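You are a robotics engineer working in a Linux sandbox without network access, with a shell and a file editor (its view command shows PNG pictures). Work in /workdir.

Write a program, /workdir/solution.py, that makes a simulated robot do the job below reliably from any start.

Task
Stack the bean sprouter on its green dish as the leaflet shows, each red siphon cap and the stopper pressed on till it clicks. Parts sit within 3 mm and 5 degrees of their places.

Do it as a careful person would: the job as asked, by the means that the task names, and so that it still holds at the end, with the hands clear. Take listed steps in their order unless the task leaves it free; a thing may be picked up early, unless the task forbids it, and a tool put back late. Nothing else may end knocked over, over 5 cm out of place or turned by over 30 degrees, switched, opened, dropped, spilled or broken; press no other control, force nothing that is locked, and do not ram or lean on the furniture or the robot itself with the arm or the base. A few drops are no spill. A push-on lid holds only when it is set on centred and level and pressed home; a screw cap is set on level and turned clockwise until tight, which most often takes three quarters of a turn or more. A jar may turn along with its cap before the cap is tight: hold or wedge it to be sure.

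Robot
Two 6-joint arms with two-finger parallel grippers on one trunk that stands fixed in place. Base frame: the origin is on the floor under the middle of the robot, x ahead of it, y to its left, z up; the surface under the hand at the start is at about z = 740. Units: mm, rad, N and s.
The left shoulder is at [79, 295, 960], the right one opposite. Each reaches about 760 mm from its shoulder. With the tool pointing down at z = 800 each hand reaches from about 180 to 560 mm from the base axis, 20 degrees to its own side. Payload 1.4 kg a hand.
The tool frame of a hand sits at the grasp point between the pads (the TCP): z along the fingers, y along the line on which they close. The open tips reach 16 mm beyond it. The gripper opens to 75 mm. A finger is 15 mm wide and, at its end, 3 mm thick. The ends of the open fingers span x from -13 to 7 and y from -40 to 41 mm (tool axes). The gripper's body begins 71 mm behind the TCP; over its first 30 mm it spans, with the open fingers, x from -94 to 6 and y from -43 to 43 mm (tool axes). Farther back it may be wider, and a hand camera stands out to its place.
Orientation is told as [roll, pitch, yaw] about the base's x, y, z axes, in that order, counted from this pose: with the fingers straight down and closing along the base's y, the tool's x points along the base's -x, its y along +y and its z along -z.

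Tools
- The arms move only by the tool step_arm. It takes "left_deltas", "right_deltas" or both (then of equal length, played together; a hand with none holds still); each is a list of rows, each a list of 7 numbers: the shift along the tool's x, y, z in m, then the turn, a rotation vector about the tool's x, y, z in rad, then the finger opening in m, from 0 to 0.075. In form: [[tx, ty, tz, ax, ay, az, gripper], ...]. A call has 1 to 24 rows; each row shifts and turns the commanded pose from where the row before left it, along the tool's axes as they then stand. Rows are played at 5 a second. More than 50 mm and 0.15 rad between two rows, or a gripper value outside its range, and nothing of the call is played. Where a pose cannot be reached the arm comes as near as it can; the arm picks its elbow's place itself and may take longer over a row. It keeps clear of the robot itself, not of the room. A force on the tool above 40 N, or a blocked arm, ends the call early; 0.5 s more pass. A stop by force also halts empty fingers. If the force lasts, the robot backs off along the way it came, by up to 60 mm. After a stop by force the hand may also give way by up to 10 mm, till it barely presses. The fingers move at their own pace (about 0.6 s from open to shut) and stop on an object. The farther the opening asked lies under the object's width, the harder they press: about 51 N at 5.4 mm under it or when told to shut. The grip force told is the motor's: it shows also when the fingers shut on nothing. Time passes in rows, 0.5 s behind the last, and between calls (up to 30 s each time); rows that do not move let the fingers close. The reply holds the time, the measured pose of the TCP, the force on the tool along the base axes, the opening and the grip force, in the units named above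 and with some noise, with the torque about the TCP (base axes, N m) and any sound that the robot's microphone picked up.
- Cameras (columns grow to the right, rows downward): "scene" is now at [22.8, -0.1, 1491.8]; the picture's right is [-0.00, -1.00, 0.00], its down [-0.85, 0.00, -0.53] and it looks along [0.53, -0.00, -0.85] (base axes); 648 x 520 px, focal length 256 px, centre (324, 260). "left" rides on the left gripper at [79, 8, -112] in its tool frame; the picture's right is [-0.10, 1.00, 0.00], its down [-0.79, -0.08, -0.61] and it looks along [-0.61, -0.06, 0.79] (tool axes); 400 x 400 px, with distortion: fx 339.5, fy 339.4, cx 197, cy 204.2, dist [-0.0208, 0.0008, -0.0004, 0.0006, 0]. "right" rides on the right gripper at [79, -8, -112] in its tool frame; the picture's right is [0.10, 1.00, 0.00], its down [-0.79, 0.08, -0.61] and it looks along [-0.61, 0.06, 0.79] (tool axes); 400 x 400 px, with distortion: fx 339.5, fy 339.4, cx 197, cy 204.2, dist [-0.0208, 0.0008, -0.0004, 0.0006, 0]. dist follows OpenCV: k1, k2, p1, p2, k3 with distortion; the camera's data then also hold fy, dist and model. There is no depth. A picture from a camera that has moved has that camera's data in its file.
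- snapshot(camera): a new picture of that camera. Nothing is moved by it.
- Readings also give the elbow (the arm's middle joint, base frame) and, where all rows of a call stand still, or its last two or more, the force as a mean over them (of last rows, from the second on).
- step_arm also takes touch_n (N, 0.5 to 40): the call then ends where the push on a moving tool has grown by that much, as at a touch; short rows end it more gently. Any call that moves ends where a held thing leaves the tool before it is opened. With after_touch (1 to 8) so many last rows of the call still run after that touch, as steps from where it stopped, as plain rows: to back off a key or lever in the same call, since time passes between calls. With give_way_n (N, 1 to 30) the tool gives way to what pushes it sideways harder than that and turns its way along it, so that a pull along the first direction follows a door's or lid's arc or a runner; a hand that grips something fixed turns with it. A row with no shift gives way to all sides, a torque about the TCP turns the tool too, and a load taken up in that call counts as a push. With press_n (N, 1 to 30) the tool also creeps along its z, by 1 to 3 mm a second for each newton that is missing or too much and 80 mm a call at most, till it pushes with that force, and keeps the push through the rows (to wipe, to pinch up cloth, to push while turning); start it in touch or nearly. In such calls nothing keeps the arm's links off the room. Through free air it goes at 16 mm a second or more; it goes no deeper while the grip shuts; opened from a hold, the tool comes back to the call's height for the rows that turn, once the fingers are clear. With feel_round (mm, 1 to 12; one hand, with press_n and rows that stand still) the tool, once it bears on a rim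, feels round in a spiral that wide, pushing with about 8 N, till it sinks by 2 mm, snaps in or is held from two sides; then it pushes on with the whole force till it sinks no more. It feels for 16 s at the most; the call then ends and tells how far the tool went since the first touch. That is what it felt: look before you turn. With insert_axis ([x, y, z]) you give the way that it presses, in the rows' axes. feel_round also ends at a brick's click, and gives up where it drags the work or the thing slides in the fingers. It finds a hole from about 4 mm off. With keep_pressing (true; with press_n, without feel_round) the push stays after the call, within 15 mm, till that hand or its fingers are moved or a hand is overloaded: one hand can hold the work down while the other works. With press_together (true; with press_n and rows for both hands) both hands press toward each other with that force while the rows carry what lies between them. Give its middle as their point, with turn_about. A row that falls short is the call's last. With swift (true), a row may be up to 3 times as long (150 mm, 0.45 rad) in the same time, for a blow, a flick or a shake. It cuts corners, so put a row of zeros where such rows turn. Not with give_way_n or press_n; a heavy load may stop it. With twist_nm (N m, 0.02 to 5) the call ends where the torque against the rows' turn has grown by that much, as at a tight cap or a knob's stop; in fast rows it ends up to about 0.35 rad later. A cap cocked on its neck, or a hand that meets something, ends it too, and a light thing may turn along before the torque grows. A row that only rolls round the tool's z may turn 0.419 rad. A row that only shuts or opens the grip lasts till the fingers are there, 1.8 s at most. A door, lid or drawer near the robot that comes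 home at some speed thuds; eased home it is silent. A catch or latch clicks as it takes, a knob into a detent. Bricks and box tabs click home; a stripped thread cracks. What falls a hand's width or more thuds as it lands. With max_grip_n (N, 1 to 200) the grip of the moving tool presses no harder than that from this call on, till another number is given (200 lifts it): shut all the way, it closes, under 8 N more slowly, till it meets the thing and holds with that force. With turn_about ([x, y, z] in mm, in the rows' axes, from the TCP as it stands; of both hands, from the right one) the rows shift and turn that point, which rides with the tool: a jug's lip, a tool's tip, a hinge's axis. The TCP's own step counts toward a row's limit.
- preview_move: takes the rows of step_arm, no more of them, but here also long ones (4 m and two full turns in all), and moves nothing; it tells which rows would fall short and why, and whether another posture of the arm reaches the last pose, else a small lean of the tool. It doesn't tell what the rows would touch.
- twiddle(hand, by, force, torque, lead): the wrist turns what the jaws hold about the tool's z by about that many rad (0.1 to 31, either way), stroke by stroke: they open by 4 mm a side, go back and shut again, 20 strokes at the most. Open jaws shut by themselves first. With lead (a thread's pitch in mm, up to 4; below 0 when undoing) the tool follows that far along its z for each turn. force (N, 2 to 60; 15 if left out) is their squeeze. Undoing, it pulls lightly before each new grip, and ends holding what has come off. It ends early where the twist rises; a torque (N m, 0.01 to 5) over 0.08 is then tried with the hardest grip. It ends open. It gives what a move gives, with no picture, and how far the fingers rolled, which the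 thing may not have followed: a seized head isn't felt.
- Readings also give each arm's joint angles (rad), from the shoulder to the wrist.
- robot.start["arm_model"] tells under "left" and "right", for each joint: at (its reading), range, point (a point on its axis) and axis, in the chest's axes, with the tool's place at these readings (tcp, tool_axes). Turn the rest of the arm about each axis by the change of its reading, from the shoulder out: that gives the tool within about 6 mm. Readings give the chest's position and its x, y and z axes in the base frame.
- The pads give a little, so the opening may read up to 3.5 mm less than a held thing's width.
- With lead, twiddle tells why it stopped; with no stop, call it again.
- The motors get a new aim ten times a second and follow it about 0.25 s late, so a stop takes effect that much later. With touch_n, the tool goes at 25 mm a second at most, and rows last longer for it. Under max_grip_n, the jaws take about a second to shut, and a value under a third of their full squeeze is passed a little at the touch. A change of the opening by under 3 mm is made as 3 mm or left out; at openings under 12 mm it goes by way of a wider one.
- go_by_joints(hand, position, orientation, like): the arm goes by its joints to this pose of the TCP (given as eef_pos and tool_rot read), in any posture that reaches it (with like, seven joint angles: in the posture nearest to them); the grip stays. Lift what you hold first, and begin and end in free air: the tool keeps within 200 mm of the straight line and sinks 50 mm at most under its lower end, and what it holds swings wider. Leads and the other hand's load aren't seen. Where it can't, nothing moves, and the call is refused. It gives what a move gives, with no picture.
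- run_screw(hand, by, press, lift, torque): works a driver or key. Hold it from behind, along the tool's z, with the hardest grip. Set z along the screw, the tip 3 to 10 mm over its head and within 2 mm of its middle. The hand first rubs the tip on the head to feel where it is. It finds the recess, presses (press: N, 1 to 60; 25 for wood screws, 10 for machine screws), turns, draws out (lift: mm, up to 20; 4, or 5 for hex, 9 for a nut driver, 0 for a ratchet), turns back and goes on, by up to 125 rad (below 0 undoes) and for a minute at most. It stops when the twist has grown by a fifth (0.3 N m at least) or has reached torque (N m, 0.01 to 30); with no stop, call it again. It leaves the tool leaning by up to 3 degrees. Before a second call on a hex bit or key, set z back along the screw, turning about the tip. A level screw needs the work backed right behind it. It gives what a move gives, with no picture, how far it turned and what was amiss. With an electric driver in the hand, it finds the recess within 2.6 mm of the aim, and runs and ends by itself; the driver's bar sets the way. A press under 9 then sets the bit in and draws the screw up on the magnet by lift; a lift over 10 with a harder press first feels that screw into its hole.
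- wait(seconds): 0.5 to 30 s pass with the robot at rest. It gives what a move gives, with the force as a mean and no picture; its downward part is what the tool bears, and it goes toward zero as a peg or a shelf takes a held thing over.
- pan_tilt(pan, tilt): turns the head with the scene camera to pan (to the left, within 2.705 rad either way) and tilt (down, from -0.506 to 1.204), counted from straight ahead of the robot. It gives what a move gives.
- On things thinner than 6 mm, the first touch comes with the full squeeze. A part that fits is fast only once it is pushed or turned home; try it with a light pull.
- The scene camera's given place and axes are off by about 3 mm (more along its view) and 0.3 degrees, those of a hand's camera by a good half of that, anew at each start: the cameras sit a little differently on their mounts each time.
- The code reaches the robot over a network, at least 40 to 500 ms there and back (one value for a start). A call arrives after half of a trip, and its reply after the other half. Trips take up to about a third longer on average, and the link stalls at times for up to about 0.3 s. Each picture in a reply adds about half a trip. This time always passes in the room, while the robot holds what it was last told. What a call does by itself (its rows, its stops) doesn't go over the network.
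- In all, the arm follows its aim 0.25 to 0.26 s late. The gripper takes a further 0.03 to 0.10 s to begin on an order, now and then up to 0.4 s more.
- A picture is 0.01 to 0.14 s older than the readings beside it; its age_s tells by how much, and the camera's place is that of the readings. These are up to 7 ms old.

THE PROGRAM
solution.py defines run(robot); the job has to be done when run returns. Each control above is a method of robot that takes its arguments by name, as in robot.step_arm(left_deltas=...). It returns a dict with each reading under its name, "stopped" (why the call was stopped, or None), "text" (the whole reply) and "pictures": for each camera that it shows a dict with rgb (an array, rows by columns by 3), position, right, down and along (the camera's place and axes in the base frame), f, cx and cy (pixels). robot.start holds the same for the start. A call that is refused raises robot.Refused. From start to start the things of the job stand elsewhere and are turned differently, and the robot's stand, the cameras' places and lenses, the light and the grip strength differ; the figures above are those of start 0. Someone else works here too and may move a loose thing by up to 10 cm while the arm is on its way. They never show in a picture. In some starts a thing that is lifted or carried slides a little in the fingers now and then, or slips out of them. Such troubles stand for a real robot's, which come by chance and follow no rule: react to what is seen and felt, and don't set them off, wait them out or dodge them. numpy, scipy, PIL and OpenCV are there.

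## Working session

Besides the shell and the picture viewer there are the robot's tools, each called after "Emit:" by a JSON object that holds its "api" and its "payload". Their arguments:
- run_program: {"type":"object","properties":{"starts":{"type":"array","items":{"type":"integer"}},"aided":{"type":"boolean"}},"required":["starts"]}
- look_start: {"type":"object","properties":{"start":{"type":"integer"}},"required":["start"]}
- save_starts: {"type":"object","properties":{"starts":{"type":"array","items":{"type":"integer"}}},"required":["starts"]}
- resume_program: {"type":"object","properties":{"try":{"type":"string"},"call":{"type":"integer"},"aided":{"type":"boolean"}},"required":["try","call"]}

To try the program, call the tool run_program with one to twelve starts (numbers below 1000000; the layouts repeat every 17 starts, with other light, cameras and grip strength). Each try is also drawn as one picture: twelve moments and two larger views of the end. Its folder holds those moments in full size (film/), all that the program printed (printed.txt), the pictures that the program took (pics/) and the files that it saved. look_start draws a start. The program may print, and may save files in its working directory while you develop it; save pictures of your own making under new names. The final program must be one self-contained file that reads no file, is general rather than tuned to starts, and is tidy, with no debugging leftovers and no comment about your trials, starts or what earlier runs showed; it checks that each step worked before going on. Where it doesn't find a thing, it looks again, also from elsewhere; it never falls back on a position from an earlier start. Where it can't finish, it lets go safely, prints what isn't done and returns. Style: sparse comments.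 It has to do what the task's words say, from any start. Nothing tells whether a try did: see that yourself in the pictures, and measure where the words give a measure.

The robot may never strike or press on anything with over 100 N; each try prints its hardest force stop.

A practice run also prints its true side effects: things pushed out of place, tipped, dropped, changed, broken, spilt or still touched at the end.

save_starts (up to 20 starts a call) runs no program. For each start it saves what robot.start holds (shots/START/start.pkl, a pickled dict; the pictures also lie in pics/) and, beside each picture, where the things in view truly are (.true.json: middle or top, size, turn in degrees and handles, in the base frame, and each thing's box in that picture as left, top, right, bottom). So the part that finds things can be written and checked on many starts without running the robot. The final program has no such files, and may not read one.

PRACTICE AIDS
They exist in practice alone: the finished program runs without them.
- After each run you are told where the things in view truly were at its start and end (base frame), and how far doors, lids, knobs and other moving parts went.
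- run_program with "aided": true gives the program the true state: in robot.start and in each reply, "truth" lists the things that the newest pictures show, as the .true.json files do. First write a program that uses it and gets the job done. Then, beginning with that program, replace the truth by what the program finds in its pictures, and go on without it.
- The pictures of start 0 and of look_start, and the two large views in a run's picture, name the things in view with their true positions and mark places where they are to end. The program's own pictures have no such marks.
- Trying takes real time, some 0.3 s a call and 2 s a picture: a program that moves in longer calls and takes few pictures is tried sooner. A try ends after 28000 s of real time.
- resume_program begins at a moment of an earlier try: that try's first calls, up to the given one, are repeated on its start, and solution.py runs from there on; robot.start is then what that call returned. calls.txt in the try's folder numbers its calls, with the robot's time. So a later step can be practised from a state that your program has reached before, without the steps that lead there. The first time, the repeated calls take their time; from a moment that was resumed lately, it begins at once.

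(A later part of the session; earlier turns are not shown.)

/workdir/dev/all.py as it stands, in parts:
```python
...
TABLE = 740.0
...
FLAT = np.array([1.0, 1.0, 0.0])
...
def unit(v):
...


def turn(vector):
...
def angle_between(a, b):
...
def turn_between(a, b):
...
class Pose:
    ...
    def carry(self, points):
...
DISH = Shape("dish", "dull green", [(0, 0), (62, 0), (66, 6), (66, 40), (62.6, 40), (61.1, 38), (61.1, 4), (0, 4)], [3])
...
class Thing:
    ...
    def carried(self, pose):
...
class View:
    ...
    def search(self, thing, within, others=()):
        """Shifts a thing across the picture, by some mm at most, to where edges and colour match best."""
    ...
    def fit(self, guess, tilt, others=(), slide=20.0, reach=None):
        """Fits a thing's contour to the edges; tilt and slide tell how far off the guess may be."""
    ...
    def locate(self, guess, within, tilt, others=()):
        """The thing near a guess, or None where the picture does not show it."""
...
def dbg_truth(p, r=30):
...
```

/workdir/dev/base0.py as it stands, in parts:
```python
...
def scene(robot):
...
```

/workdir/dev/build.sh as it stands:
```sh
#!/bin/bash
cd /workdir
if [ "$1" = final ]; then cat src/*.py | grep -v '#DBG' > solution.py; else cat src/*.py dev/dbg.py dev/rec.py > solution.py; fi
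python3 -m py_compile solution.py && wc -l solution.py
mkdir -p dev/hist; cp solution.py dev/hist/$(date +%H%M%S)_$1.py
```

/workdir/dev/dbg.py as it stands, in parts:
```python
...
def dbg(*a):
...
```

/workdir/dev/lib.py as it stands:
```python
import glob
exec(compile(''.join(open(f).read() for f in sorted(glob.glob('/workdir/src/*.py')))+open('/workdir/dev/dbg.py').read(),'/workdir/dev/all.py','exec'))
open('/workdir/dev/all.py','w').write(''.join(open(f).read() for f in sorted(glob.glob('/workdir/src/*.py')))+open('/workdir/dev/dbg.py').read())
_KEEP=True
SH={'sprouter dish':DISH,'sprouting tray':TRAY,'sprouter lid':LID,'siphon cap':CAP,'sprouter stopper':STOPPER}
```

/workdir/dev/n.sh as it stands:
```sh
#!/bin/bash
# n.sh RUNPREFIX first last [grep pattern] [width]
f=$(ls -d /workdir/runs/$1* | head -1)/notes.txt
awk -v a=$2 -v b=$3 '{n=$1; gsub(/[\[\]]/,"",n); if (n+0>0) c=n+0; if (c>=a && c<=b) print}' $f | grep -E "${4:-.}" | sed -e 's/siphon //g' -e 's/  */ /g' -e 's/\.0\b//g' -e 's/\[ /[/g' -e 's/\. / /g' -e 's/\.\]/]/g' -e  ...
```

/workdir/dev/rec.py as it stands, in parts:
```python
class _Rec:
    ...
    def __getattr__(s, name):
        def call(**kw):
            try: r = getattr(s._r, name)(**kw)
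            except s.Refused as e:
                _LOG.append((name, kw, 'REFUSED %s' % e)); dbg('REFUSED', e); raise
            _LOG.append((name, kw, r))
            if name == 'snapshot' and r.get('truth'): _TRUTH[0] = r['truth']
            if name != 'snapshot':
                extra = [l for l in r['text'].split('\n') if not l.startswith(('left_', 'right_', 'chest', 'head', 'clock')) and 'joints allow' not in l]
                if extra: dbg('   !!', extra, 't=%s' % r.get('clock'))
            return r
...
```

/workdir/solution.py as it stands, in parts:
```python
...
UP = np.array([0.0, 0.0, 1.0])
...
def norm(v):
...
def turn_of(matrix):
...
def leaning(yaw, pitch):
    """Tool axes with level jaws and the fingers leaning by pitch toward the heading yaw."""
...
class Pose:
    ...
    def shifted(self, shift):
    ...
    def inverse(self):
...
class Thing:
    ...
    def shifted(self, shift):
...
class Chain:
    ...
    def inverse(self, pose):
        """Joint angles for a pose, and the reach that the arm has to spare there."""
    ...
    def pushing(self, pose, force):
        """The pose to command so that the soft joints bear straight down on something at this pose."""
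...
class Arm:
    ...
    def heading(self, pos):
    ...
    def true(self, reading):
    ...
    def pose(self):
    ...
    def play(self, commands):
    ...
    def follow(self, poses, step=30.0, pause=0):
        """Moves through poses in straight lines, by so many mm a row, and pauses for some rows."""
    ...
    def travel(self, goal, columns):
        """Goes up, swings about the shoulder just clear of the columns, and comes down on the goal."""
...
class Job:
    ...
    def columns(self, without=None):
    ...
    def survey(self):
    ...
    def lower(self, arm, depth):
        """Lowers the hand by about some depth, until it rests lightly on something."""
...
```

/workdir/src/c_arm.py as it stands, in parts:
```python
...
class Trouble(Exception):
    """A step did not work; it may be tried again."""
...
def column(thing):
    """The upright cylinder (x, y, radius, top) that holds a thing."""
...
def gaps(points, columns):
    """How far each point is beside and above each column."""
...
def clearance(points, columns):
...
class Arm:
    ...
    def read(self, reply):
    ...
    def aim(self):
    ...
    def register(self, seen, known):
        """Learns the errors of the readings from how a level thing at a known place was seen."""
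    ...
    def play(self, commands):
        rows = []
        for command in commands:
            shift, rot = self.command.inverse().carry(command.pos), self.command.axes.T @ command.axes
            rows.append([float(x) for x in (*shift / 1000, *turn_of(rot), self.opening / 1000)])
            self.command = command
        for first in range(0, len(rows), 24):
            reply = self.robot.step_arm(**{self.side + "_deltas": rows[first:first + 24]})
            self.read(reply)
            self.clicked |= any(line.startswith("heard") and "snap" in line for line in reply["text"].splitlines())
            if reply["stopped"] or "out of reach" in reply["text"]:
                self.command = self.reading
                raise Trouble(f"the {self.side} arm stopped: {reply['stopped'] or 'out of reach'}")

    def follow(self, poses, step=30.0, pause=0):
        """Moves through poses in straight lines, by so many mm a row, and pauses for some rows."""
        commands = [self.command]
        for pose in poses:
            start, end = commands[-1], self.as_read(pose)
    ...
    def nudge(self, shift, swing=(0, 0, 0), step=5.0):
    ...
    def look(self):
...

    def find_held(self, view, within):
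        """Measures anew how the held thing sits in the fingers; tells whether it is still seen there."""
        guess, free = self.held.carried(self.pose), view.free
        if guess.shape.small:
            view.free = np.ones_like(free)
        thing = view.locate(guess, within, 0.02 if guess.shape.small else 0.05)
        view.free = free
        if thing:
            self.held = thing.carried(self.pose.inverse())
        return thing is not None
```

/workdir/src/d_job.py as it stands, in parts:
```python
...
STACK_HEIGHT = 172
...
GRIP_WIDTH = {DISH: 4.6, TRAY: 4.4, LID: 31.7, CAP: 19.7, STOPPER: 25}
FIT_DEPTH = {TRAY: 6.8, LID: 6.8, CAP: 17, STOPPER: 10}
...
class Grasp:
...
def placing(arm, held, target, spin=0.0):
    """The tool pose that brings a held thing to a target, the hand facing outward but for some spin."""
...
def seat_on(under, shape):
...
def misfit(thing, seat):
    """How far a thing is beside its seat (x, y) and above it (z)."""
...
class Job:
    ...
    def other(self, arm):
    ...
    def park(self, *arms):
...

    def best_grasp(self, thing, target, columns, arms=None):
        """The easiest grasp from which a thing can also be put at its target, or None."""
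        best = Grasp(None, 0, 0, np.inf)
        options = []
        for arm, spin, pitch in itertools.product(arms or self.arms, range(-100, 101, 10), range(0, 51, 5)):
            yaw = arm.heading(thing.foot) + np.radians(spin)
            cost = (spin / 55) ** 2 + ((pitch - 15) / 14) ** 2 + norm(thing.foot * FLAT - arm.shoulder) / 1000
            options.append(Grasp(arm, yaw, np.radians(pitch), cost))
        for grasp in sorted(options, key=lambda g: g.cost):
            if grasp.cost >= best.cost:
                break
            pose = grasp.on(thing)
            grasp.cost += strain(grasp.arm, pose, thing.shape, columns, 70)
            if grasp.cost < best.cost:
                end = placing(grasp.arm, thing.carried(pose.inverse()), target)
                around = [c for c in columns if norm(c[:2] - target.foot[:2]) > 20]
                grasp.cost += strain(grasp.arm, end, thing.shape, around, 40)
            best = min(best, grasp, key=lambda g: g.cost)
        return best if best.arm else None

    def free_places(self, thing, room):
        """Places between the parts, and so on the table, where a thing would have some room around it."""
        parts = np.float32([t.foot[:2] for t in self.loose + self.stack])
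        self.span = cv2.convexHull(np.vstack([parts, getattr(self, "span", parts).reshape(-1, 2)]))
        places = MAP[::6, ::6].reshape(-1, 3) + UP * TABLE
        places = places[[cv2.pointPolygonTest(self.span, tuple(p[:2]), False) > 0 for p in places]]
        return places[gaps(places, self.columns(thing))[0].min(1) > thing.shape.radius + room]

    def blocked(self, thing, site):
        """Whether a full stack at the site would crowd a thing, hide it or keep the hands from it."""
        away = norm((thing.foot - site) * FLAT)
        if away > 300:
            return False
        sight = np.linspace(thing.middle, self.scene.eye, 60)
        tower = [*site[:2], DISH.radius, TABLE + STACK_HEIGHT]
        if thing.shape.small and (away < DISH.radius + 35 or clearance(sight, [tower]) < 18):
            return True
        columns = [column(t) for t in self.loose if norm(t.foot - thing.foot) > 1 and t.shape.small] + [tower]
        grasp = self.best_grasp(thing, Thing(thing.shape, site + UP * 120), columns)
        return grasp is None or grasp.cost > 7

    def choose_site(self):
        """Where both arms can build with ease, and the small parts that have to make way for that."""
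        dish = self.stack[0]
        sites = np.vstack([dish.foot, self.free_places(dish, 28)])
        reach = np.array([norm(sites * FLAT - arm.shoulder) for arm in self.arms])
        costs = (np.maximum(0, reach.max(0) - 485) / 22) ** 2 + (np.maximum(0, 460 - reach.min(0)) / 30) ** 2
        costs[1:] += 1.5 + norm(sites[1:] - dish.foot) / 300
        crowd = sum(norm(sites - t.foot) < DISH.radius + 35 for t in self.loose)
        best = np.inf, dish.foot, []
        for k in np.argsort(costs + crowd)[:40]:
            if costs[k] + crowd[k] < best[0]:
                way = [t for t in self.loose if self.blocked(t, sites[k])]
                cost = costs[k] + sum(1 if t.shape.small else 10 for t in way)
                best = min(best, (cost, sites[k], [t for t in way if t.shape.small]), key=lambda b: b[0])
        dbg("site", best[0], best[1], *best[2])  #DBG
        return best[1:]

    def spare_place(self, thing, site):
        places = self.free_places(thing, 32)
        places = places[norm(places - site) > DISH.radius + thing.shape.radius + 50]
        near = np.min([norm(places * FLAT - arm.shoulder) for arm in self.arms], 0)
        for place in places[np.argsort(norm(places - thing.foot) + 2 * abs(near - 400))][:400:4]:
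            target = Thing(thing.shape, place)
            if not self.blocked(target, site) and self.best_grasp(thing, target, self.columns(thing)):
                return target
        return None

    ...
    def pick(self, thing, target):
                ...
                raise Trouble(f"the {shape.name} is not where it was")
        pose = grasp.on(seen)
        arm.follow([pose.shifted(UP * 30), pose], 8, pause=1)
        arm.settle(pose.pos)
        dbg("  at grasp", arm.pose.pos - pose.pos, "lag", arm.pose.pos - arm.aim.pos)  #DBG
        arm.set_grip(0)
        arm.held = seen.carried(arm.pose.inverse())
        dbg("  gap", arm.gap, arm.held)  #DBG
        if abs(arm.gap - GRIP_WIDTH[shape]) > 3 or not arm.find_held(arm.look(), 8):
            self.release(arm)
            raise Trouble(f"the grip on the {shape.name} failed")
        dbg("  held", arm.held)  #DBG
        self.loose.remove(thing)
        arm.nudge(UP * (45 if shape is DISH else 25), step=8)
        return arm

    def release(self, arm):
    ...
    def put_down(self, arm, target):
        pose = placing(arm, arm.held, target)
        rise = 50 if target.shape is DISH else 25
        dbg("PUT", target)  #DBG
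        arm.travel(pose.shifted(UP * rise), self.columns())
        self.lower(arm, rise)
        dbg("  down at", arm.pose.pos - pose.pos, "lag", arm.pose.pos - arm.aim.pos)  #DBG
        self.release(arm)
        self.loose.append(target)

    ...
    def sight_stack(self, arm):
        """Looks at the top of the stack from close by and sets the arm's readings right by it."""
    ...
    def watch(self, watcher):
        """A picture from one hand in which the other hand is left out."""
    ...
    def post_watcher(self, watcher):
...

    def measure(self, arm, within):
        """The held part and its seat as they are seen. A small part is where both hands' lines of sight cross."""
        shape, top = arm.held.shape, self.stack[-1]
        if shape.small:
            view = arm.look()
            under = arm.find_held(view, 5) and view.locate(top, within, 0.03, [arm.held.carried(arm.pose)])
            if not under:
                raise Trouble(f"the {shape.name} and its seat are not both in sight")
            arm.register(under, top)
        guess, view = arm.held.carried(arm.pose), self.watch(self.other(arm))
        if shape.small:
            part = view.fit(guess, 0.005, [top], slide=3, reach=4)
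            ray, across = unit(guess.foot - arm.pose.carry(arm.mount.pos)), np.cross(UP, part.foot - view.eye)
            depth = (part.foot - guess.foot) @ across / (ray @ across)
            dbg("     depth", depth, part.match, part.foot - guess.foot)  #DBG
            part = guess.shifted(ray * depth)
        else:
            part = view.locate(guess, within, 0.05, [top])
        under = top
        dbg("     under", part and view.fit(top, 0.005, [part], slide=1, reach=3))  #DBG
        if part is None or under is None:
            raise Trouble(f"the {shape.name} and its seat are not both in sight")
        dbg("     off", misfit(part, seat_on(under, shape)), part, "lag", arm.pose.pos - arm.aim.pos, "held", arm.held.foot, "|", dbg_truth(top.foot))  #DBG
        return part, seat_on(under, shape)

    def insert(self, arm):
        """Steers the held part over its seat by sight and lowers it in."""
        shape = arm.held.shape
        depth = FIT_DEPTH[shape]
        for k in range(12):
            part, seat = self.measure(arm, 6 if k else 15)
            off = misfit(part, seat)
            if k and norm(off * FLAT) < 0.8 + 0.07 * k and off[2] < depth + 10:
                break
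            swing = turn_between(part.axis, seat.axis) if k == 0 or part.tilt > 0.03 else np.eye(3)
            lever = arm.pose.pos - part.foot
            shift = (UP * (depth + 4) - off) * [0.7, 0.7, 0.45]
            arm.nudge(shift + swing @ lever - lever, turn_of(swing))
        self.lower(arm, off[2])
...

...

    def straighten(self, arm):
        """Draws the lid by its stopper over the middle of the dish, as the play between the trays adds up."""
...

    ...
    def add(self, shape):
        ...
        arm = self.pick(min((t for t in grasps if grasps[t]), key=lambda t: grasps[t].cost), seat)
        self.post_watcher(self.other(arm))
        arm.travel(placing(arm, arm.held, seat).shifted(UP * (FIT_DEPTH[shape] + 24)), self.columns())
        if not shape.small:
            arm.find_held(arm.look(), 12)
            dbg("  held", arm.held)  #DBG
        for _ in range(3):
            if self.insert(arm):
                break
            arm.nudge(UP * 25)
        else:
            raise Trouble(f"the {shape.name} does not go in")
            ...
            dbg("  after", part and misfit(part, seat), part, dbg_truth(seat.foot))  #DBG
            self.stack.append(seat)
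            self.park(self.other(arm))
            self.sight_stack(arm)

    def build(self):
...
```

View /workdir/m0.png

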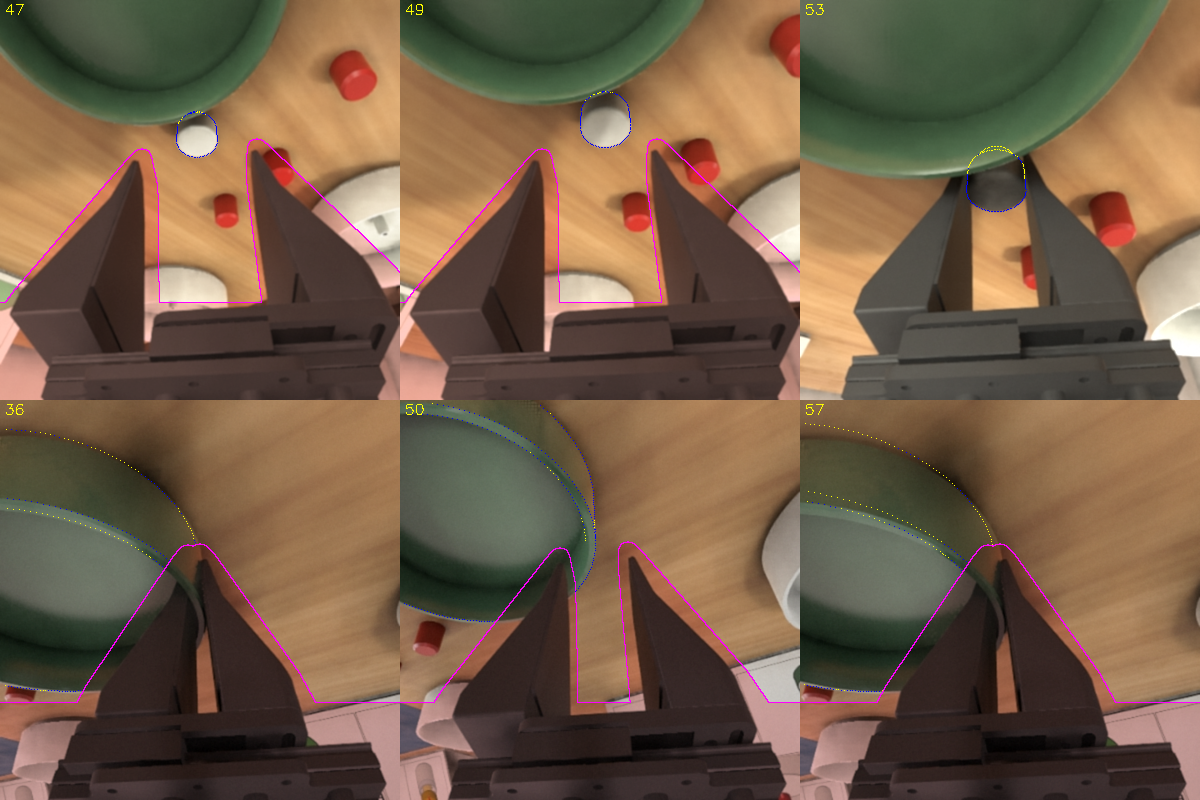

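```bash
cd /workdir && cat > dev/x1.py <<'E'

def run(robot):
    job = Job(robot); job.survey(); arm = job.arms[0]; arm.opening = 0
    dish = job.stack[0]
    for pos, pitch in (([420, 40, 757], 10), ([420, 40, 757], 40), ([480, -70, 757], 25), ([480, -70, 757], 40)):
        pos = np.array(pos, float); pose = Pose(pos, leaning(arm.heading(pos), np.radians(pitch)))
        try:
            arm.travel(pose.shifted(UP * 25), job.columns()); job.lower(arm, 25); rest = arm.reading
            for force in range(8, 38, 2):
                c = arm.chain.pushing(rest, force); q = arm.chain.inverse(c)[0]; r = arm.reading
                dbg('press', pos, pitch, force, 'off', norm(c.pos - r.pos), 'ang', norm(turn_of(c.axes @ r.axes.T)), np.degrees(q - arm.chain.inverse(r)[0]), arm.force, r.pos - rest.pos)
                arm.follow([arm.true(c)], 5, pause=1)
        except Trouble as e:
            dbg('stop', e)
        arm.follow([pose.shifted(UP * 25)], 15, pause=1)
E
cat src/*.py dev/dbg.py dev/x1.py dev/rec.py > solution.py
```

```text
(no output)
```

Emit:
{"api": "run_program", "payload": {"starts": [23], "aided": true}}

```text
start 23: the program ran to its end; ended at 108 s after 55 calls; force stops 0; side effects: none; picture: runs/014_start23/film.png
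truly, at the start (base frame, mm): sprouter dish middle [503.0, 38.0, 760.0], turned -2.0 degrees; sprouting tray middle [311.0, 301.0, 762.0], turned -11.0 degrees; sprouting tray middle [515.0, 353.0, 762.0], turned -31.0 degrees; sprouting tray middle [559.0, -176.0, 762.0], turned 108.0 degrees; sprouter lid middle [354.0, -175.0, 753.0], turned 31.0 degrees; siphon cap middle [330.0, 38.0, 751.0], turned -86.0 degrees; siphon cap middle [622.0, 151.0, 751.0], turned 18.0 degrees; siphon cap middle [289.0, 122.0, 751.0], turned -21.0 degrees; sprouter stopper middle [407.0, 139.0, 752.0], turned 153.0 degrees; squeezer strainer middle [340.0, -350.0, 754.0], turned -90.0 degrees; squeezer cover middle [530.0, -360.0, 777.0], turned -90.0 degrees
truly, at the end (base frame, mm): sprouter dish middle [503.0, 38.0, 760.0], turned -2.0 degrees; sprouting tray middle [311.0, 301.0, 762.0], turned -11.0 degrees; sprouting tray middle [515.0, 353.0, 762.0], turned -31.0 degrees; sprouting tray middle [559.0, -176.0, 762.0], turned 108.0 degrees; sprouter lid middle [354.0, -175.0, 753.0], turned 31.0 degrees; siphon cap middle [330.0, 38.0, 751.0], turned -86.0 degrees; siphon cap middle [622.0, 151.0, 751.0], turned 18.0 degrees; siphon cap middle [289.0, 122.0, 751.0], turned -21.0 degrees; sprouter stopper middle [407.0, 139.0, 752.0], turned 153.0 degrees; lemon cone middle [310.0, -460.0, 765.0], turned -90.0 degrees; lime cone middle [310.0, -550.0, 757.0], turned -90.0 degrees; squeezer jug middle [430.0, -470.0, 774.0], turned -90.0 degrees; squeezer strainer middle [340.0, -350.0, 754.0], turned -90.0 degrees; squeezer cover middle [530.0, -360.0, 777.0], turned -90.0 degrees; bean sprouter leaflet middle [812.0, 51.0, 873.0], turned -90.0 degrees
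```

```bash
cd /workdir && dev/n.sh 014 0 500 . 170 | grep -B2 -E '!!| 36 off' 
```

```text
[19] press [420 40 757] 10 32 off 82.96 ang 0.19 [-0.2 7.6 3.7 -0.4 0.6 -0] [1.1 -1.3 23] [-16.8 8.5 -20.6]
[20] press [420 40 757] 10 34 off 88.29 ang 0.20 [-0.2 8.2 4 -0.5 0.6 -0.1] [1 -1.8 24] [-17.8 9 -21.5]
[21] press [420 40 757] 10 36 off 94.64 ang 0.22 [-0.2 8.7 4.4 -0.6 0.6 -0] [-1.7 1.2 26.2] [-18 9.1 -21.8]
--
[32] press [420 40 757] 40 20 off 126.24 ang 0.40 [-0.1 5.9 3.4 13.6 0.2 0] [-0.1 -0.6 17.1] [-4.7 2.4 -3.9]
[33] press [420 40 757] 40 22 off 137.18 ang 0.43 [-0.1 6.5 3.8 14.6 0.2 0] [-0.3 1.5 18.3] [-5.8 3.2 -5]
[34] !! ['stops so far: 1', 'stopped in row 4 (left hand): the arm was blocked (hand on something outside); the commanded pose is now the measured one'] t=67.4
[34] stop the left arm stopped: stopped in row 4 (left hand): the arm was blocked (hand on something outside); the commanded pose is now the measured one
[35] !! ['stops so far: 1'] t=68.7
[36] !! ['stops so far: 1'] t=72.1
[37] !! ['stops so far: 1'] t=75.2
[37] press [480 -70 757] 25 8 off 49.45 ang 0.13 [-0 3.1 1.7 2.5 0 -0] [-2.6 1.3 5.5] [0 0 0]
[38] !! ['stops so far: 1'] t=78
[38] press [480 -70 757] 25 10 off 59.75 ang 0.15 [-0 3.7 2.3 2.7 -0 0.1] [1.6 -0.3 8.7] [-1.2 1 -1.1]
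[39] !! ['stops so far: 1'] t=79.4
[39] press [480 -70 757] 25 12 off 71.09 ang 0.18 [-0 4.4 2.5 3.5 -0 0.1] [2.1 -1.9 10.9] [-1.4 1.2 -1.8]
[40] !! ['stops so far: 1'] t=80.9
[40] press [480 -70 757] 25 14 off 82.15 ang 0.21 [-0.1 5.2 2.8 4.2 -0 0.1] [1.6 -0.9 13.7] [-1.8 1.3 -2.7]
[41] !! ['stops so far: 1'] t=82.3
[41] press [480 -70 757] 25 16 off 92.84 ang 0.24 [0.2 5.8 3.4 4.5 -0 0.1] [-4.9 5.1 16.2] [-1.4 3.6 -3.2]
[42] !! ['stops so far: 1'] t=83.8
[42] press [480 -70 757] 25 18 off 104.21 ang 0.27 [-0 6.6 3.8 5.1 -0 0.1] [-0.2 -0.1 16.9] [-2.7 2.5 -3.5]
[43] !! ['stops so far: 1'] t=85.2
[43] press [480 -70 757] 25 20 off 115.06 ang 0.30 [-0 7.3 4.1 5.7 -0 0.1] [0 0.1 18.6] [-3.1 2.9 -4.1]
[44] !! ['stops so far: 1'] t=86.7
[44] press [480 -70 757] 25 22 off 125.67 ang 0.33 [-0 8 4.6 6.1 -0.1 0.1] [-1.7 0.1 20.4] [-3.5 3.6 -4.7]
[45] !! ['stops so far: 1'] t=88.1
[45] press [480 -70 757] 25 24 off 134.90 ang 0.35 [-0 8.7 4.8 6.8 -0.1 0.1] [-2.2 1 22.6] [-4.7 4.6 -6.3]
[46] !! ['stops so far: 1'] t=89.6
[46] press [480 -70 757] 25 26 off 145.30 ang 0.39 [-0.1 9.5 5 7.5 -0.2 0.2] [-0.6 1.2 24.3] [-5.2 4.9 -7.1]
[47] !! ['stops so far: 2', 'stopped in row 4 (left hand): the arm was blocked (hand on something outside); the commanded pose is now the measured one'] t=91.6
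[47] stop the left arm stopped: stopped in row 4 (left hand): the arm was blocked (hand on something outside); the commanded pose is now the measured one
[48] !! ['stops so far: 2'] t=92.8
[49] !! ['stops so far: 2'] t=94.9
[50] !! ['stops so far: 2'] t=97.9
[50] press [480 -70 757] 40 8 off 63.64 ang 0.18 [-0 3.1 1.8 5.2 0 0] [-3.1 2.7 7.4] [0 0 0]
[51] !! ['stops so far: 2'] t=101.4
[51] press [480 -70 757] 40 10 off 77.11 ang 0.21 [0 3.7 2.5 6 0 0.2] [1.4 -0.6 7.9] [-0.9 1.2 -1.5]
[52] !! ['stops so far: 2'] t=103.2
[52] press [480 -70 757] 40 12 off 90.71 ang 0.26 [0 4.5 2.4 7.7 0.1 0.2] [-1.4 1.5 11.5] [-2 2 -2.7]
[53] !! ['stops so far: 2'] t=104.8
[53] press [480 -70 757] 40 14 off 104.95 ang 0.30 [-0.1 5.3 2.7 9.2 -0 0.1] [-1.2 -0.1 14] [-3.3 1.5 -3.5]
[54] !! ['stops so far: 3', 'stopped in row 5 (left hand): the arm was blocked (hand on something outside); the commanded pose is now the measured one'] t=107
[54] stop the left arm stopped: stopped in row 5 (left hand): the arm was blocked (hand on something outside); the commanded pose is now the measured one
[55] !! ['stops so far: 3'] t=108.2
```

```bash
cd /workdir && cat > dev/x1.py <<'E'

def run(robot):
    job = Job(robot); job.survey(); arm = job.arms[0]; arm.opening = 0
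    dish = job.stack[0]
    for pos, pitch in (([420, 40, 757], 40), ([480, -70, 757], 40), ([480, -70, 757], 48)):
        pos = np.array(pos, float); pose = Pose(pos, leaning(arm.heading(pos), np.radians(pitch)))
        try:
            arm.travel(pose.shifted(UP * 25), job.columns()); job.lower(arm, 25); rest = arm.reading
            for peak in (19, 24, 29):
                fs = [*np.linspace(3, peak, 13), peak, peak, *np.linspace(peak, 2, 8)]
                arm.play([arm.chain.pushing(rest, f) for f in fs]); r = arm.reading
                dbg('press', pos, pitch, peak, arm.force, r.pos - rest.pos)
        except Trouble as e:
            dbg('stop', e)
        arm.follow([pose.shifted(UP * 25)], 15, pause=1)
E
sed -i "s/and 'joints allow' not in l\]/and 'joints allow' not in l and 'stops so far' not in l]/" dev/rec.py
cat src/*.py dev/dbg.py dev/x1.py dev/rec.py > solution.py
```

```text
(no output)
```

Emit:
{"api": "run_program", "payload": {"starts": [23], "aided": true}}

```text
start 23: the program ran to its end; ended at 88 s after 24 calls; force stops 0; side effects: none; picture: runs/015_start23/film.png
truly, at the start (base frame, mm): sprouter dish middle [503.0, 38.0, 760.0], turned -2.0 degrees; sprouting tray middle [311.0, 301.0, 762.0], turned -11.0 degrees; sprouting tray middle [515.0, 353.0, 762.0], turned -31.0 degrees; sprouting tray middle [559.0, -176.0, 762.0], turned 108.0 degrees; sprouter lid middle [354.0, -175.0, 753.0], turned 31.0 degrees; siphon cap middle [330.0, 38.0, 751.0], turned -86.0 degrees; siphon cap middle [622.0, 151.0, 751.0], turned 18.0 degrees; siphon cap middle [289.0, 122.0, 751.0], turned -21.0 degrees; sprouter stopper middle [407.0, 139.0, 752.0], turned 153.0 degrees; squeezer strainer middle [340.0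, -350.0, 754.0], turned -90.0 degrees; squeezer cover middle [530.0, -360.0, 777.0], turned -90.0 degrees
truly, at the end (base frame, mm): sprouter dish middle [503.0, 38.0, 760.0], turned -2.0 degrees; sprouting tray middle [311.0, 301.0, 762.0], turned -11.0 degrees; sprouting tray middle [515.0, 353.0, 762.0], turned -31.0 degrees; sprouting tray middle [559.0, -176.0, 762.0], turned 108.0 degrees; sprouter lid middle [354.0, -175.0, 753.0], turned 31.0 degrees; siphon cap middle [330.0, 38.0, 751.0], turned -86.0 degrees; siphon cap middle [622.0, 151.0, 751.0], turned 18.0 degrees; siphon cap middle [289.0, 122.0, 751.0], turned -21.0 degrees; sprouter stopper middle [407.0, 139.0, 752.0], turned 153.0 degrees; lemon cone middle [310.0, -460.0, 765.0], turned -90.0 degrees; lime cone middle [310.0, -550.0, 757.0], turned -90.0 degrees; squeezer jug middle [430.0, -470.0, 774.0], turned -90.0 degrees; squeezer strainer middle [340.0, -350.0, 754.0], turned -90.0 degrees; squeezer cover middle [530.0, -360.0, 777.0], turned -90.0 degrees; bean sprouter leaflet middle [812.0, 51.0, 873.0], turned -90.0 degrees
```

```bash
cd /workdir && dev/n.sh 015 0 500 . 170
```

```text
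[4] survey dish [501.6 41.7 740] m0.98 | lid [353.3 -172.6 740] m0.94 tray [311 305.4 740] m1.00 tray [559.9 -173.5 740] m0.96 tray [516.9 358.2 740] m0.91 cap [624 154 7
[9] press [420 40 757] 40 19 [1.2 -1.1 -0.3] [-0.3 0 0.7]
[10] press [420 40 757] 40 24 [1 -0.2 3.2] [0.5 1.1 0.5]
[11] press [420 40 757] 40 29 [-1.4 0.7 3] [0.4 0.9 0.5]
[15] press [480 -70 757] 40 19 [-2.6 2.1 4] [-0.5 0.9 -0.2]
[16] press [480 -70 757] 40 24 [3.5 -3.2 2.2] [0 1.1 0.2]
[17] press [480 -70 757] 40 29 [6.3 -4.4 -0.4] [-0.3 0.6 0.6]
[21] press [480 -70 757] 48 19 [1.6 -1.5 2.3] [0.2 1.5 -0.1]
[22] press [480 -70 757] 48 24 [2.4 -2 0.6] [0.1 1.1 0.1]
[23] !! ['stopped in row 17 (left hand): the arm was blocked (hand on something outside); the commanded pose is now the measured one'] t=86.4
[23] stop the left arm stopped: stopped in row 17 (left hand): the arm was blocked (hand on something outside); the commanded pose is now the measured one
```

```bash
cd /workdir && python3 - <<'E'
p='src/c_arm.py'; s=open(p).read()
a=s.index("    def find_held(self, view, within):")
s=s[:a]+'''    def check_held(self, within, others=()):
        """Looks how the held thing now sits in the fingers, and gives the picture."""
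        view, guess = self.look(), self.held.carried(self.pose)
        free = view.free
        view.free = free | guess.shape.small
        thing = view.fit(view.search(guess, within, others), 0.02 if guess.shape.small else 0.05, others)
        view.free = free
        if thing.match > 0.6:
            self.held = thing.carried(self.pose.inverse())
        dbg("  held", thing.carried(self.pose.inverse()), "moved", norm(thing.middle - guess.middle), np.degrees(angle_between(thing.axis, guess.axis)), self.gap)  #DBG
        return view

'''
s=s.replace('''            reply = self.robot.step_arm(**{self.side + "_deltas": rows[first:first + 24]})
            self.read(reply)
            self.clicked |= any(line.startswith("heard") and "snap" in line for line in reply["text"].splitlines())
            if reply["stopped"] or "out of reach" in reply["text"]:
                self.command = self.reading
                raise Trouble(f"the {self.side} arm stopped: {reply['stopped'] or 'out of reach'}")
''','''            reply = self.robot.step_arm(**{self.side + "_deltas": rows[first:first + 24]})
            self.read(reply)
            self.clicked |= any(line.startswith("heard") and "snap" in line for line in reply["text"].splitlines())
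            stop = reply["stopped"] or "out of reach" in reply["text"] and "out of reach"
            if stop:
                self.command = self.reading
            if self.held and self.gap < 2:
                self.held, stop = None, "the part has slipped out"
            if stop:
                raise Trouble(f"the {self.side} arm stopped: {stop}")
''')
open(p,'w').write(s)

p='src/d_job.py'; s=open(p).read()
a=s.index("    def blocked(self, thing, site):"); b=s.index("    def spare_place")
s=s[:a]+'''    def blocked(self, thing, site):
        """Whether a full stack at the site would crowd a small part, hide it or keep the hands from it."""
        away, tower = norm((thing.foot - site) * FLAT), [*site[:2], DISH.radius, TABLE + STACK_HEIGHT]
        if away > 300 or not thing.shape.small:
            return False
        if away < DISH.radius + 35 or clearance(np.linspace(thing.middle, self.scene.eye, 60), [tower]) < 18:
            return True
        columns = [column(t) for t in self.loose if norm(t.foot - thing.foot) > 1 and t.shape.small] + [tower]
        return not self.best_grasp(thing, Thing(thing.shape, site + UP * 120), columns, limit=8)

    def choose_site(self):
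        """Where both arms can build with ease, and the small parts that have to make way for that."""
        dish = self.stack[0]
        sites = self.free_places(dish, 28, [column(t) for t in self.loose if not t.shape.small] + self.clutter)
        sites = np.vstack([dish.foot, sites[norm(sites - dish.foot) > 30]])
        reach = np.array([norm(sites * FLAT - arm.shoulder) for arm in self.arms])
        costs = (np.maximum(0, reach.max(0) - 485) / 35) ** 2 + (np.maximum(0, 460 - reach.min(0)) / 30) ** 2
        costs[1:] += 1.5 + norm(sites[1:] - dish.foot) / 300
        least = costs + sum(1.5 * (norm(sites - t.foot) < DISH.radius + 35) for t in self.loose)
        best = np.inf, dish.foot, []
        for k in np.argsort(least)[:40]:
            if least[k] < best[0]:
                way = [t for t in self.loose if self.blocked(t, sites[k])]
                best = min(best, (costs[k] + 1.5 * len(way), sites[k], way), key=lambda b: b[0])
        dbg("site", best[0], best[1], *best[2])  #DBG
        return best[1:]

'''+s[b:]
s=s.replace("def best_grasp(self, thing, target, columns, arms=None):","def best_grasp(self, thing, target, columns, limit=np.inf):")
s=s.replace("best = Grasp(None, 0, 0, np.inf)","best = Grasp(None, 0, 0, limit)").replace("itertools.product(arms or self.arms,","itertools.product(self.arms,")
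s=s.replace("def free_places(self, thing, room):","def free_places(self, thing, room, columns):").replace("gaps(places, self.columns(thing))[0]","gaps(places, columns)[0]")
s=s.replace("self.free_places(thing, 32)","self.free_places(thing, 32, self.columns(thing))")
s=s.replace('''        if abs(arm.gap - GRIP_WIDTH[shape]) > 3 or not arm.find_held(arm.look(), 8):
            self.release(arm)
            raise Trouble(f"the grip on the {shape.name} failed")
        dbg("  held", arm.held)  #DBG
        self.loose.remove(thing)
        arm.nudge(UP * (45 if shape is DISH else 25), step=8)
''','''        if abs(arm.gap - GRIP_WIDTH[shape]) > 3:
            self.release(arm)
            raise Trouble(f"the grip on the {shape.name} failed")
        self.loose.remove(thing)
        arm.nudge(UP * (45 if shape is DISH else 25), step=8)
        arm.check_held(8)
''')
s=s.replace('''        arm.travel(pose.shifted(UP * rise), self.columns())
        self.lower(arm, rise)''','''        arm.travel(pose.shifted(UP * rise), self.columns())
        arm.nudge((pose.pos - arm.pose.pos) * FLAT)
        self.lower(arm, rise)''')
a=s.index("    def measure(self, arm, within):"); b=s.index("    def insert(self, arm):")
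s=s[:a]+'''    def measure(self, arm, within):
        """Where the held part is over the stack. A small one lies where both hands' lines of sight cross."""
        shape, top = arm.held.shape, self.stack[-1]
        if shape.small:
            under = arm.check_held(6, [top]).locate(top, within, 0.03, [arm.held.carried(arm.pose)])
            if not under:
                raise Trouble(f"the {top.shape.name} is not in sight")
            arm.register(under, top)
        guess, view = arm.held.carried(arm.pose), self.watch(self.other(arm))
        if shape.small:
            seen = view.fit(guess, 0.005, [top], slide=3, reach=4)
            ray, across = unit(guess.foot - arm.pose.carry(arm.mount.pos)), np.cross(UP, seen.foot - view.eye)
            depth = (seen.foot - guess.foot) @ across / (ray @ across)
            dbg("     depth", depth, seen.match, seen.foot - guess.foot)  #DBG
            part = guess.shifted(ray * np.clip(depth, -5, 5) * (seen.match > 0.5))
        else:
            part = view.locate(guess, within, 0.05, [top])
        under = part and view.fit(top, 0.005, [part], slide=1, reach=3)
        if not under or under.match < 0.35:
            raise Trouble(f"the {shape.name} and its seat are not both in sight")
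        dbg("     off", misfit(part, seat_on(top, shape)), part, "under", under.foot - top.foot, under.match, "lag", arm.pose.pos - arm.aim.pos, "|", dbg_truth(top.foot))  #DBG
        return part

'''+s[b:]
a=s.index("    def insert(self, arm):"); b=s.index("    def straighten(self, arm):")
s=s[:a]+'''    def insert(self, arm, seat):
        """Steers the held part over its seat by sight and lowers it; tells whether it went in."""
        depth = FIT_DEPTH[seat.shape]
        for k in range(12):
            part = self.measure(arm, 8 if k else 18)
            off = misfit(part, seat)
            if k and norm(off * FLAT) < 0.8 + 0.07 * k and off[2] < depth + 10:
                break
            swing = turn_between(part.axis, UP) if k == 0 or part.tilt > 0.03 else np.eye(3)
            lever = arm.pose.pos - part.foot
            shift = (UP * (depth + 4) - off) * [0.7, 0.7, 0.45]
            arm.nudge(shift + swing @ lever - lever, turn_of(swing))
        start = arm.pose.pos
        self.lower(arm, off[2])
        off = off + arm.pose.pos - start if seat.shape.small else misfit(self.measure(arm, 5), seat)
        dbg("     lowered", off)  #DBG
        return norm(off * FLAT) < 5 and off[2] < (5 if seat.shape.small else 2.5)

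    def press(self, arm):
        """Bears down and eases off, harder each time, until the part clicks home."""
        rest, arm.clicked = arm.reading, False
        for peak in (20, 24, 29):
            forces = [*np.linspace(3, peak, 13), peak, peak, *np.linspace(peak, 1.5, 9)]
            arm.play([arm.chain.pushing(rest, force) for force in forces])
            dbg("     press", peak, arm.force, arm.reading.pos - rest.pos, arm.clicked)  #DBG
            if arm.clicked:
                break
        return arm.clicked

'''+s[b:]
s=s.replace('''        self.post_watcher(self.other(arm))
        arm.travel(placing(arm, arm.held, seat).shifted(UP * (FIT_DEPTH[shape] + 24)), self.columns())
        if not shape.small:
            arm.find_held(arm.look(), 12)
            dbg("  held", arm.held)  #DBG
        for _ in range(3):
            if self.insert(arm):''','''        hover = placing(arm, arm.held, seat).shifted(UP * (FIT_DEPTH[shape] + 24))
        aside = turn(UP * 0.35 * arm.sign)
        if arm.pose.pos[1] * arm.sign < 200 + seat.foot[1] * arm.sign:
            arm.travel(Pose(arm.shoulder + aside @ (hover.pos - arm.shoulder), aside @ hover.axes), self.columns())
        self.post_watcher(self.other(arm))
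        arm.travel(hover, self.columns())
        if not shape.small:
            arm.check_held(12)
        for _ in range(3):
            if self.insert(arm, seat):''')
s=s.replace('''            self.stack.append(seat)
            self.park(self.other(arm))
            self.sight_stack(arm)
''','''            self.stack.append(seat)
''')
s=s.replace("            arm.nudge(UP * 25)\n","            arm.follow([arm.pose.shifted(UP * 15)], 8, pause=1)\n")
open(p,'w').write(s)
E
dev/build.sh; cd dev; python3 t12.py
```

```text
1077 solution.py
17 1.8 1.6 0.9 159 [588.  82.] [436. -16.] 1 l0/15:0.3 l0/15:0.4 r-10/20:0.7 l0/15:0.4 l30/25:1.5 r0/15:0.7 r0/15:0.5 l-60/40:4.9
18 1.6 0.6 1.1 155 [545. -38.] [448.  32.] 0 l0/15:0.3 r20/15:0.4 l0/15:0.5 l0/20:0.6 r0/20:0.7 l20/35:2.7 r0/25:0.8 r10/40:4.1
19 1.9 0.2 1.1 151 [514.  72.] [436.  -4.] 0 l0/15:0.3 l0/15:0.5 l20/20:0.9 l0/35:2.8 r-10/35:2.7 l0/45:6.7 r0/20:0.5 l0/20:0.5
20 1.5 0.3 0.8 133 [551. 106.] [460.  20.] 0 l0/15:0.3 l0/15:0.4 l0/15:0.5 l0/15:0.5 r-30/25:1.4 l0/35:2.5 l0/20:0.6 r0/25:1.3
21 1.7 1.7 1.6 151 [640.  58.] [460.   8.] 2 l0/15:0.4 l0/15:0.4 l30/30:2.0 l-10/30:1.6 r-30/40:4.2 l-10/40:4.0 r0/25:1.0 l0/25:1.0
22 1.7 0.6 1.2 149 [509. 135.] [460.  80.] 0 l0/15:0.3 l0/15:0.3 l0/20:0.7 r0/25:1.2 r-20/35:2.9 r70/40:5.4 l0/15:0.5 l30/15:0.6
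23 1.6 0.4 0.5 145 [502.  42.] [436.   8.] 0 l-10/15:0.3 l0/15:0.3 l0/15:0.5 l10/30:1.6 r-10/15:0.5 l0/30:1.7 r0/20:0.4 l20/20:0.6
24 1.9 1.5 0.4 158 [601. -53.] [448. -40.] 3 l0/15:0.4 r0/15:0.5 r-10/20:0.7 r-30/15:0.7 l10/25:1.1 l-10/20:1.2 r0/15:0.4 l0/30:1.7
25 1.5 0.5 0.8 143 [541.  49.] [460.   8.] 0 l-10/15:0.3 r0/15:0.3 l0/15:0.5 l0/20:0.5 r-10/20:0.6 l-30/30:2.0 r0/25:0.8 r-10/40:3.7
26 1.6 1.5 1.2 146 [486. 108.] [448.  56.] 1 l0/15:0.3 l10/15:0.5 l0/15:0.5 r0/20:0.6 r0/25:1.0 r20/40:5.4 r0/30:1.5 l0/15:0.4
27 1.7 0.7 1.6 152 [604.  68.] [508.   8.] 0 l0/20:0.5 l10/20:0.6 l40/25:1.7 l0/25:1.0 r-20/35:2.8 l-30/40:3.9 l0/30:1.7 l30/30:2.1
28 1.5 0.8 1.7 159 [583. -39.] [496. -16.] 0 l0/20:0.5 r0/20:0.5 l20/25:1.2 r-10/30:1.7 r-20/30:1.9 l0/40:4.2 r0/25:1.2 r0/30:1.6
29 1.6 0.1 0.6 162 [619.   7.] [436.   8.] 1 l0/15:0.4 r0/15:0.4 r-20/30:2.0 r0/15:0.5 l20/35:2.8 r-20/15:0.6 r0/20:0.5 l-10/20:0.7
30 1.6 3.4 0.4 150 [481.  51.] [436.  -4.] 1 l0/15:0.3 l0/15:0.3 l0/15:0.5 l0/15:0.3 r0/20:0.7 l0/35:2.6 r0/20:0.5 l10/20:0.6
31 1.8 1.1 1.3 147 [516.  26.] [436. -28.] 1 l0/15:0.3 l-10/20:0.7 l0/20:0.7 l-40/35:3.0 r-20/30:1.9 l0/45:6.7 r0/15:0.3 r0/20:0.6
32 1.8 1.9 0.9 152 [543. -95.] [424. -52.] 2 l0/15:0.4 r-10/15:0.4 l10/30:1.8 r0/15:0.4 r-30/30:2.1 l-80/35:4.7 r0/15:0.4 r0/15:0.4
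33 1.8 0.3 0.6 151 [519.  27.] [436.   8.] 1 l0/15:0.3 r10/15:0.5 l20/25:1.3 r0/20:0.7 r-60/25:2.3 r0/30:1.8 r0/20:0.5 l0/20:0.6
```

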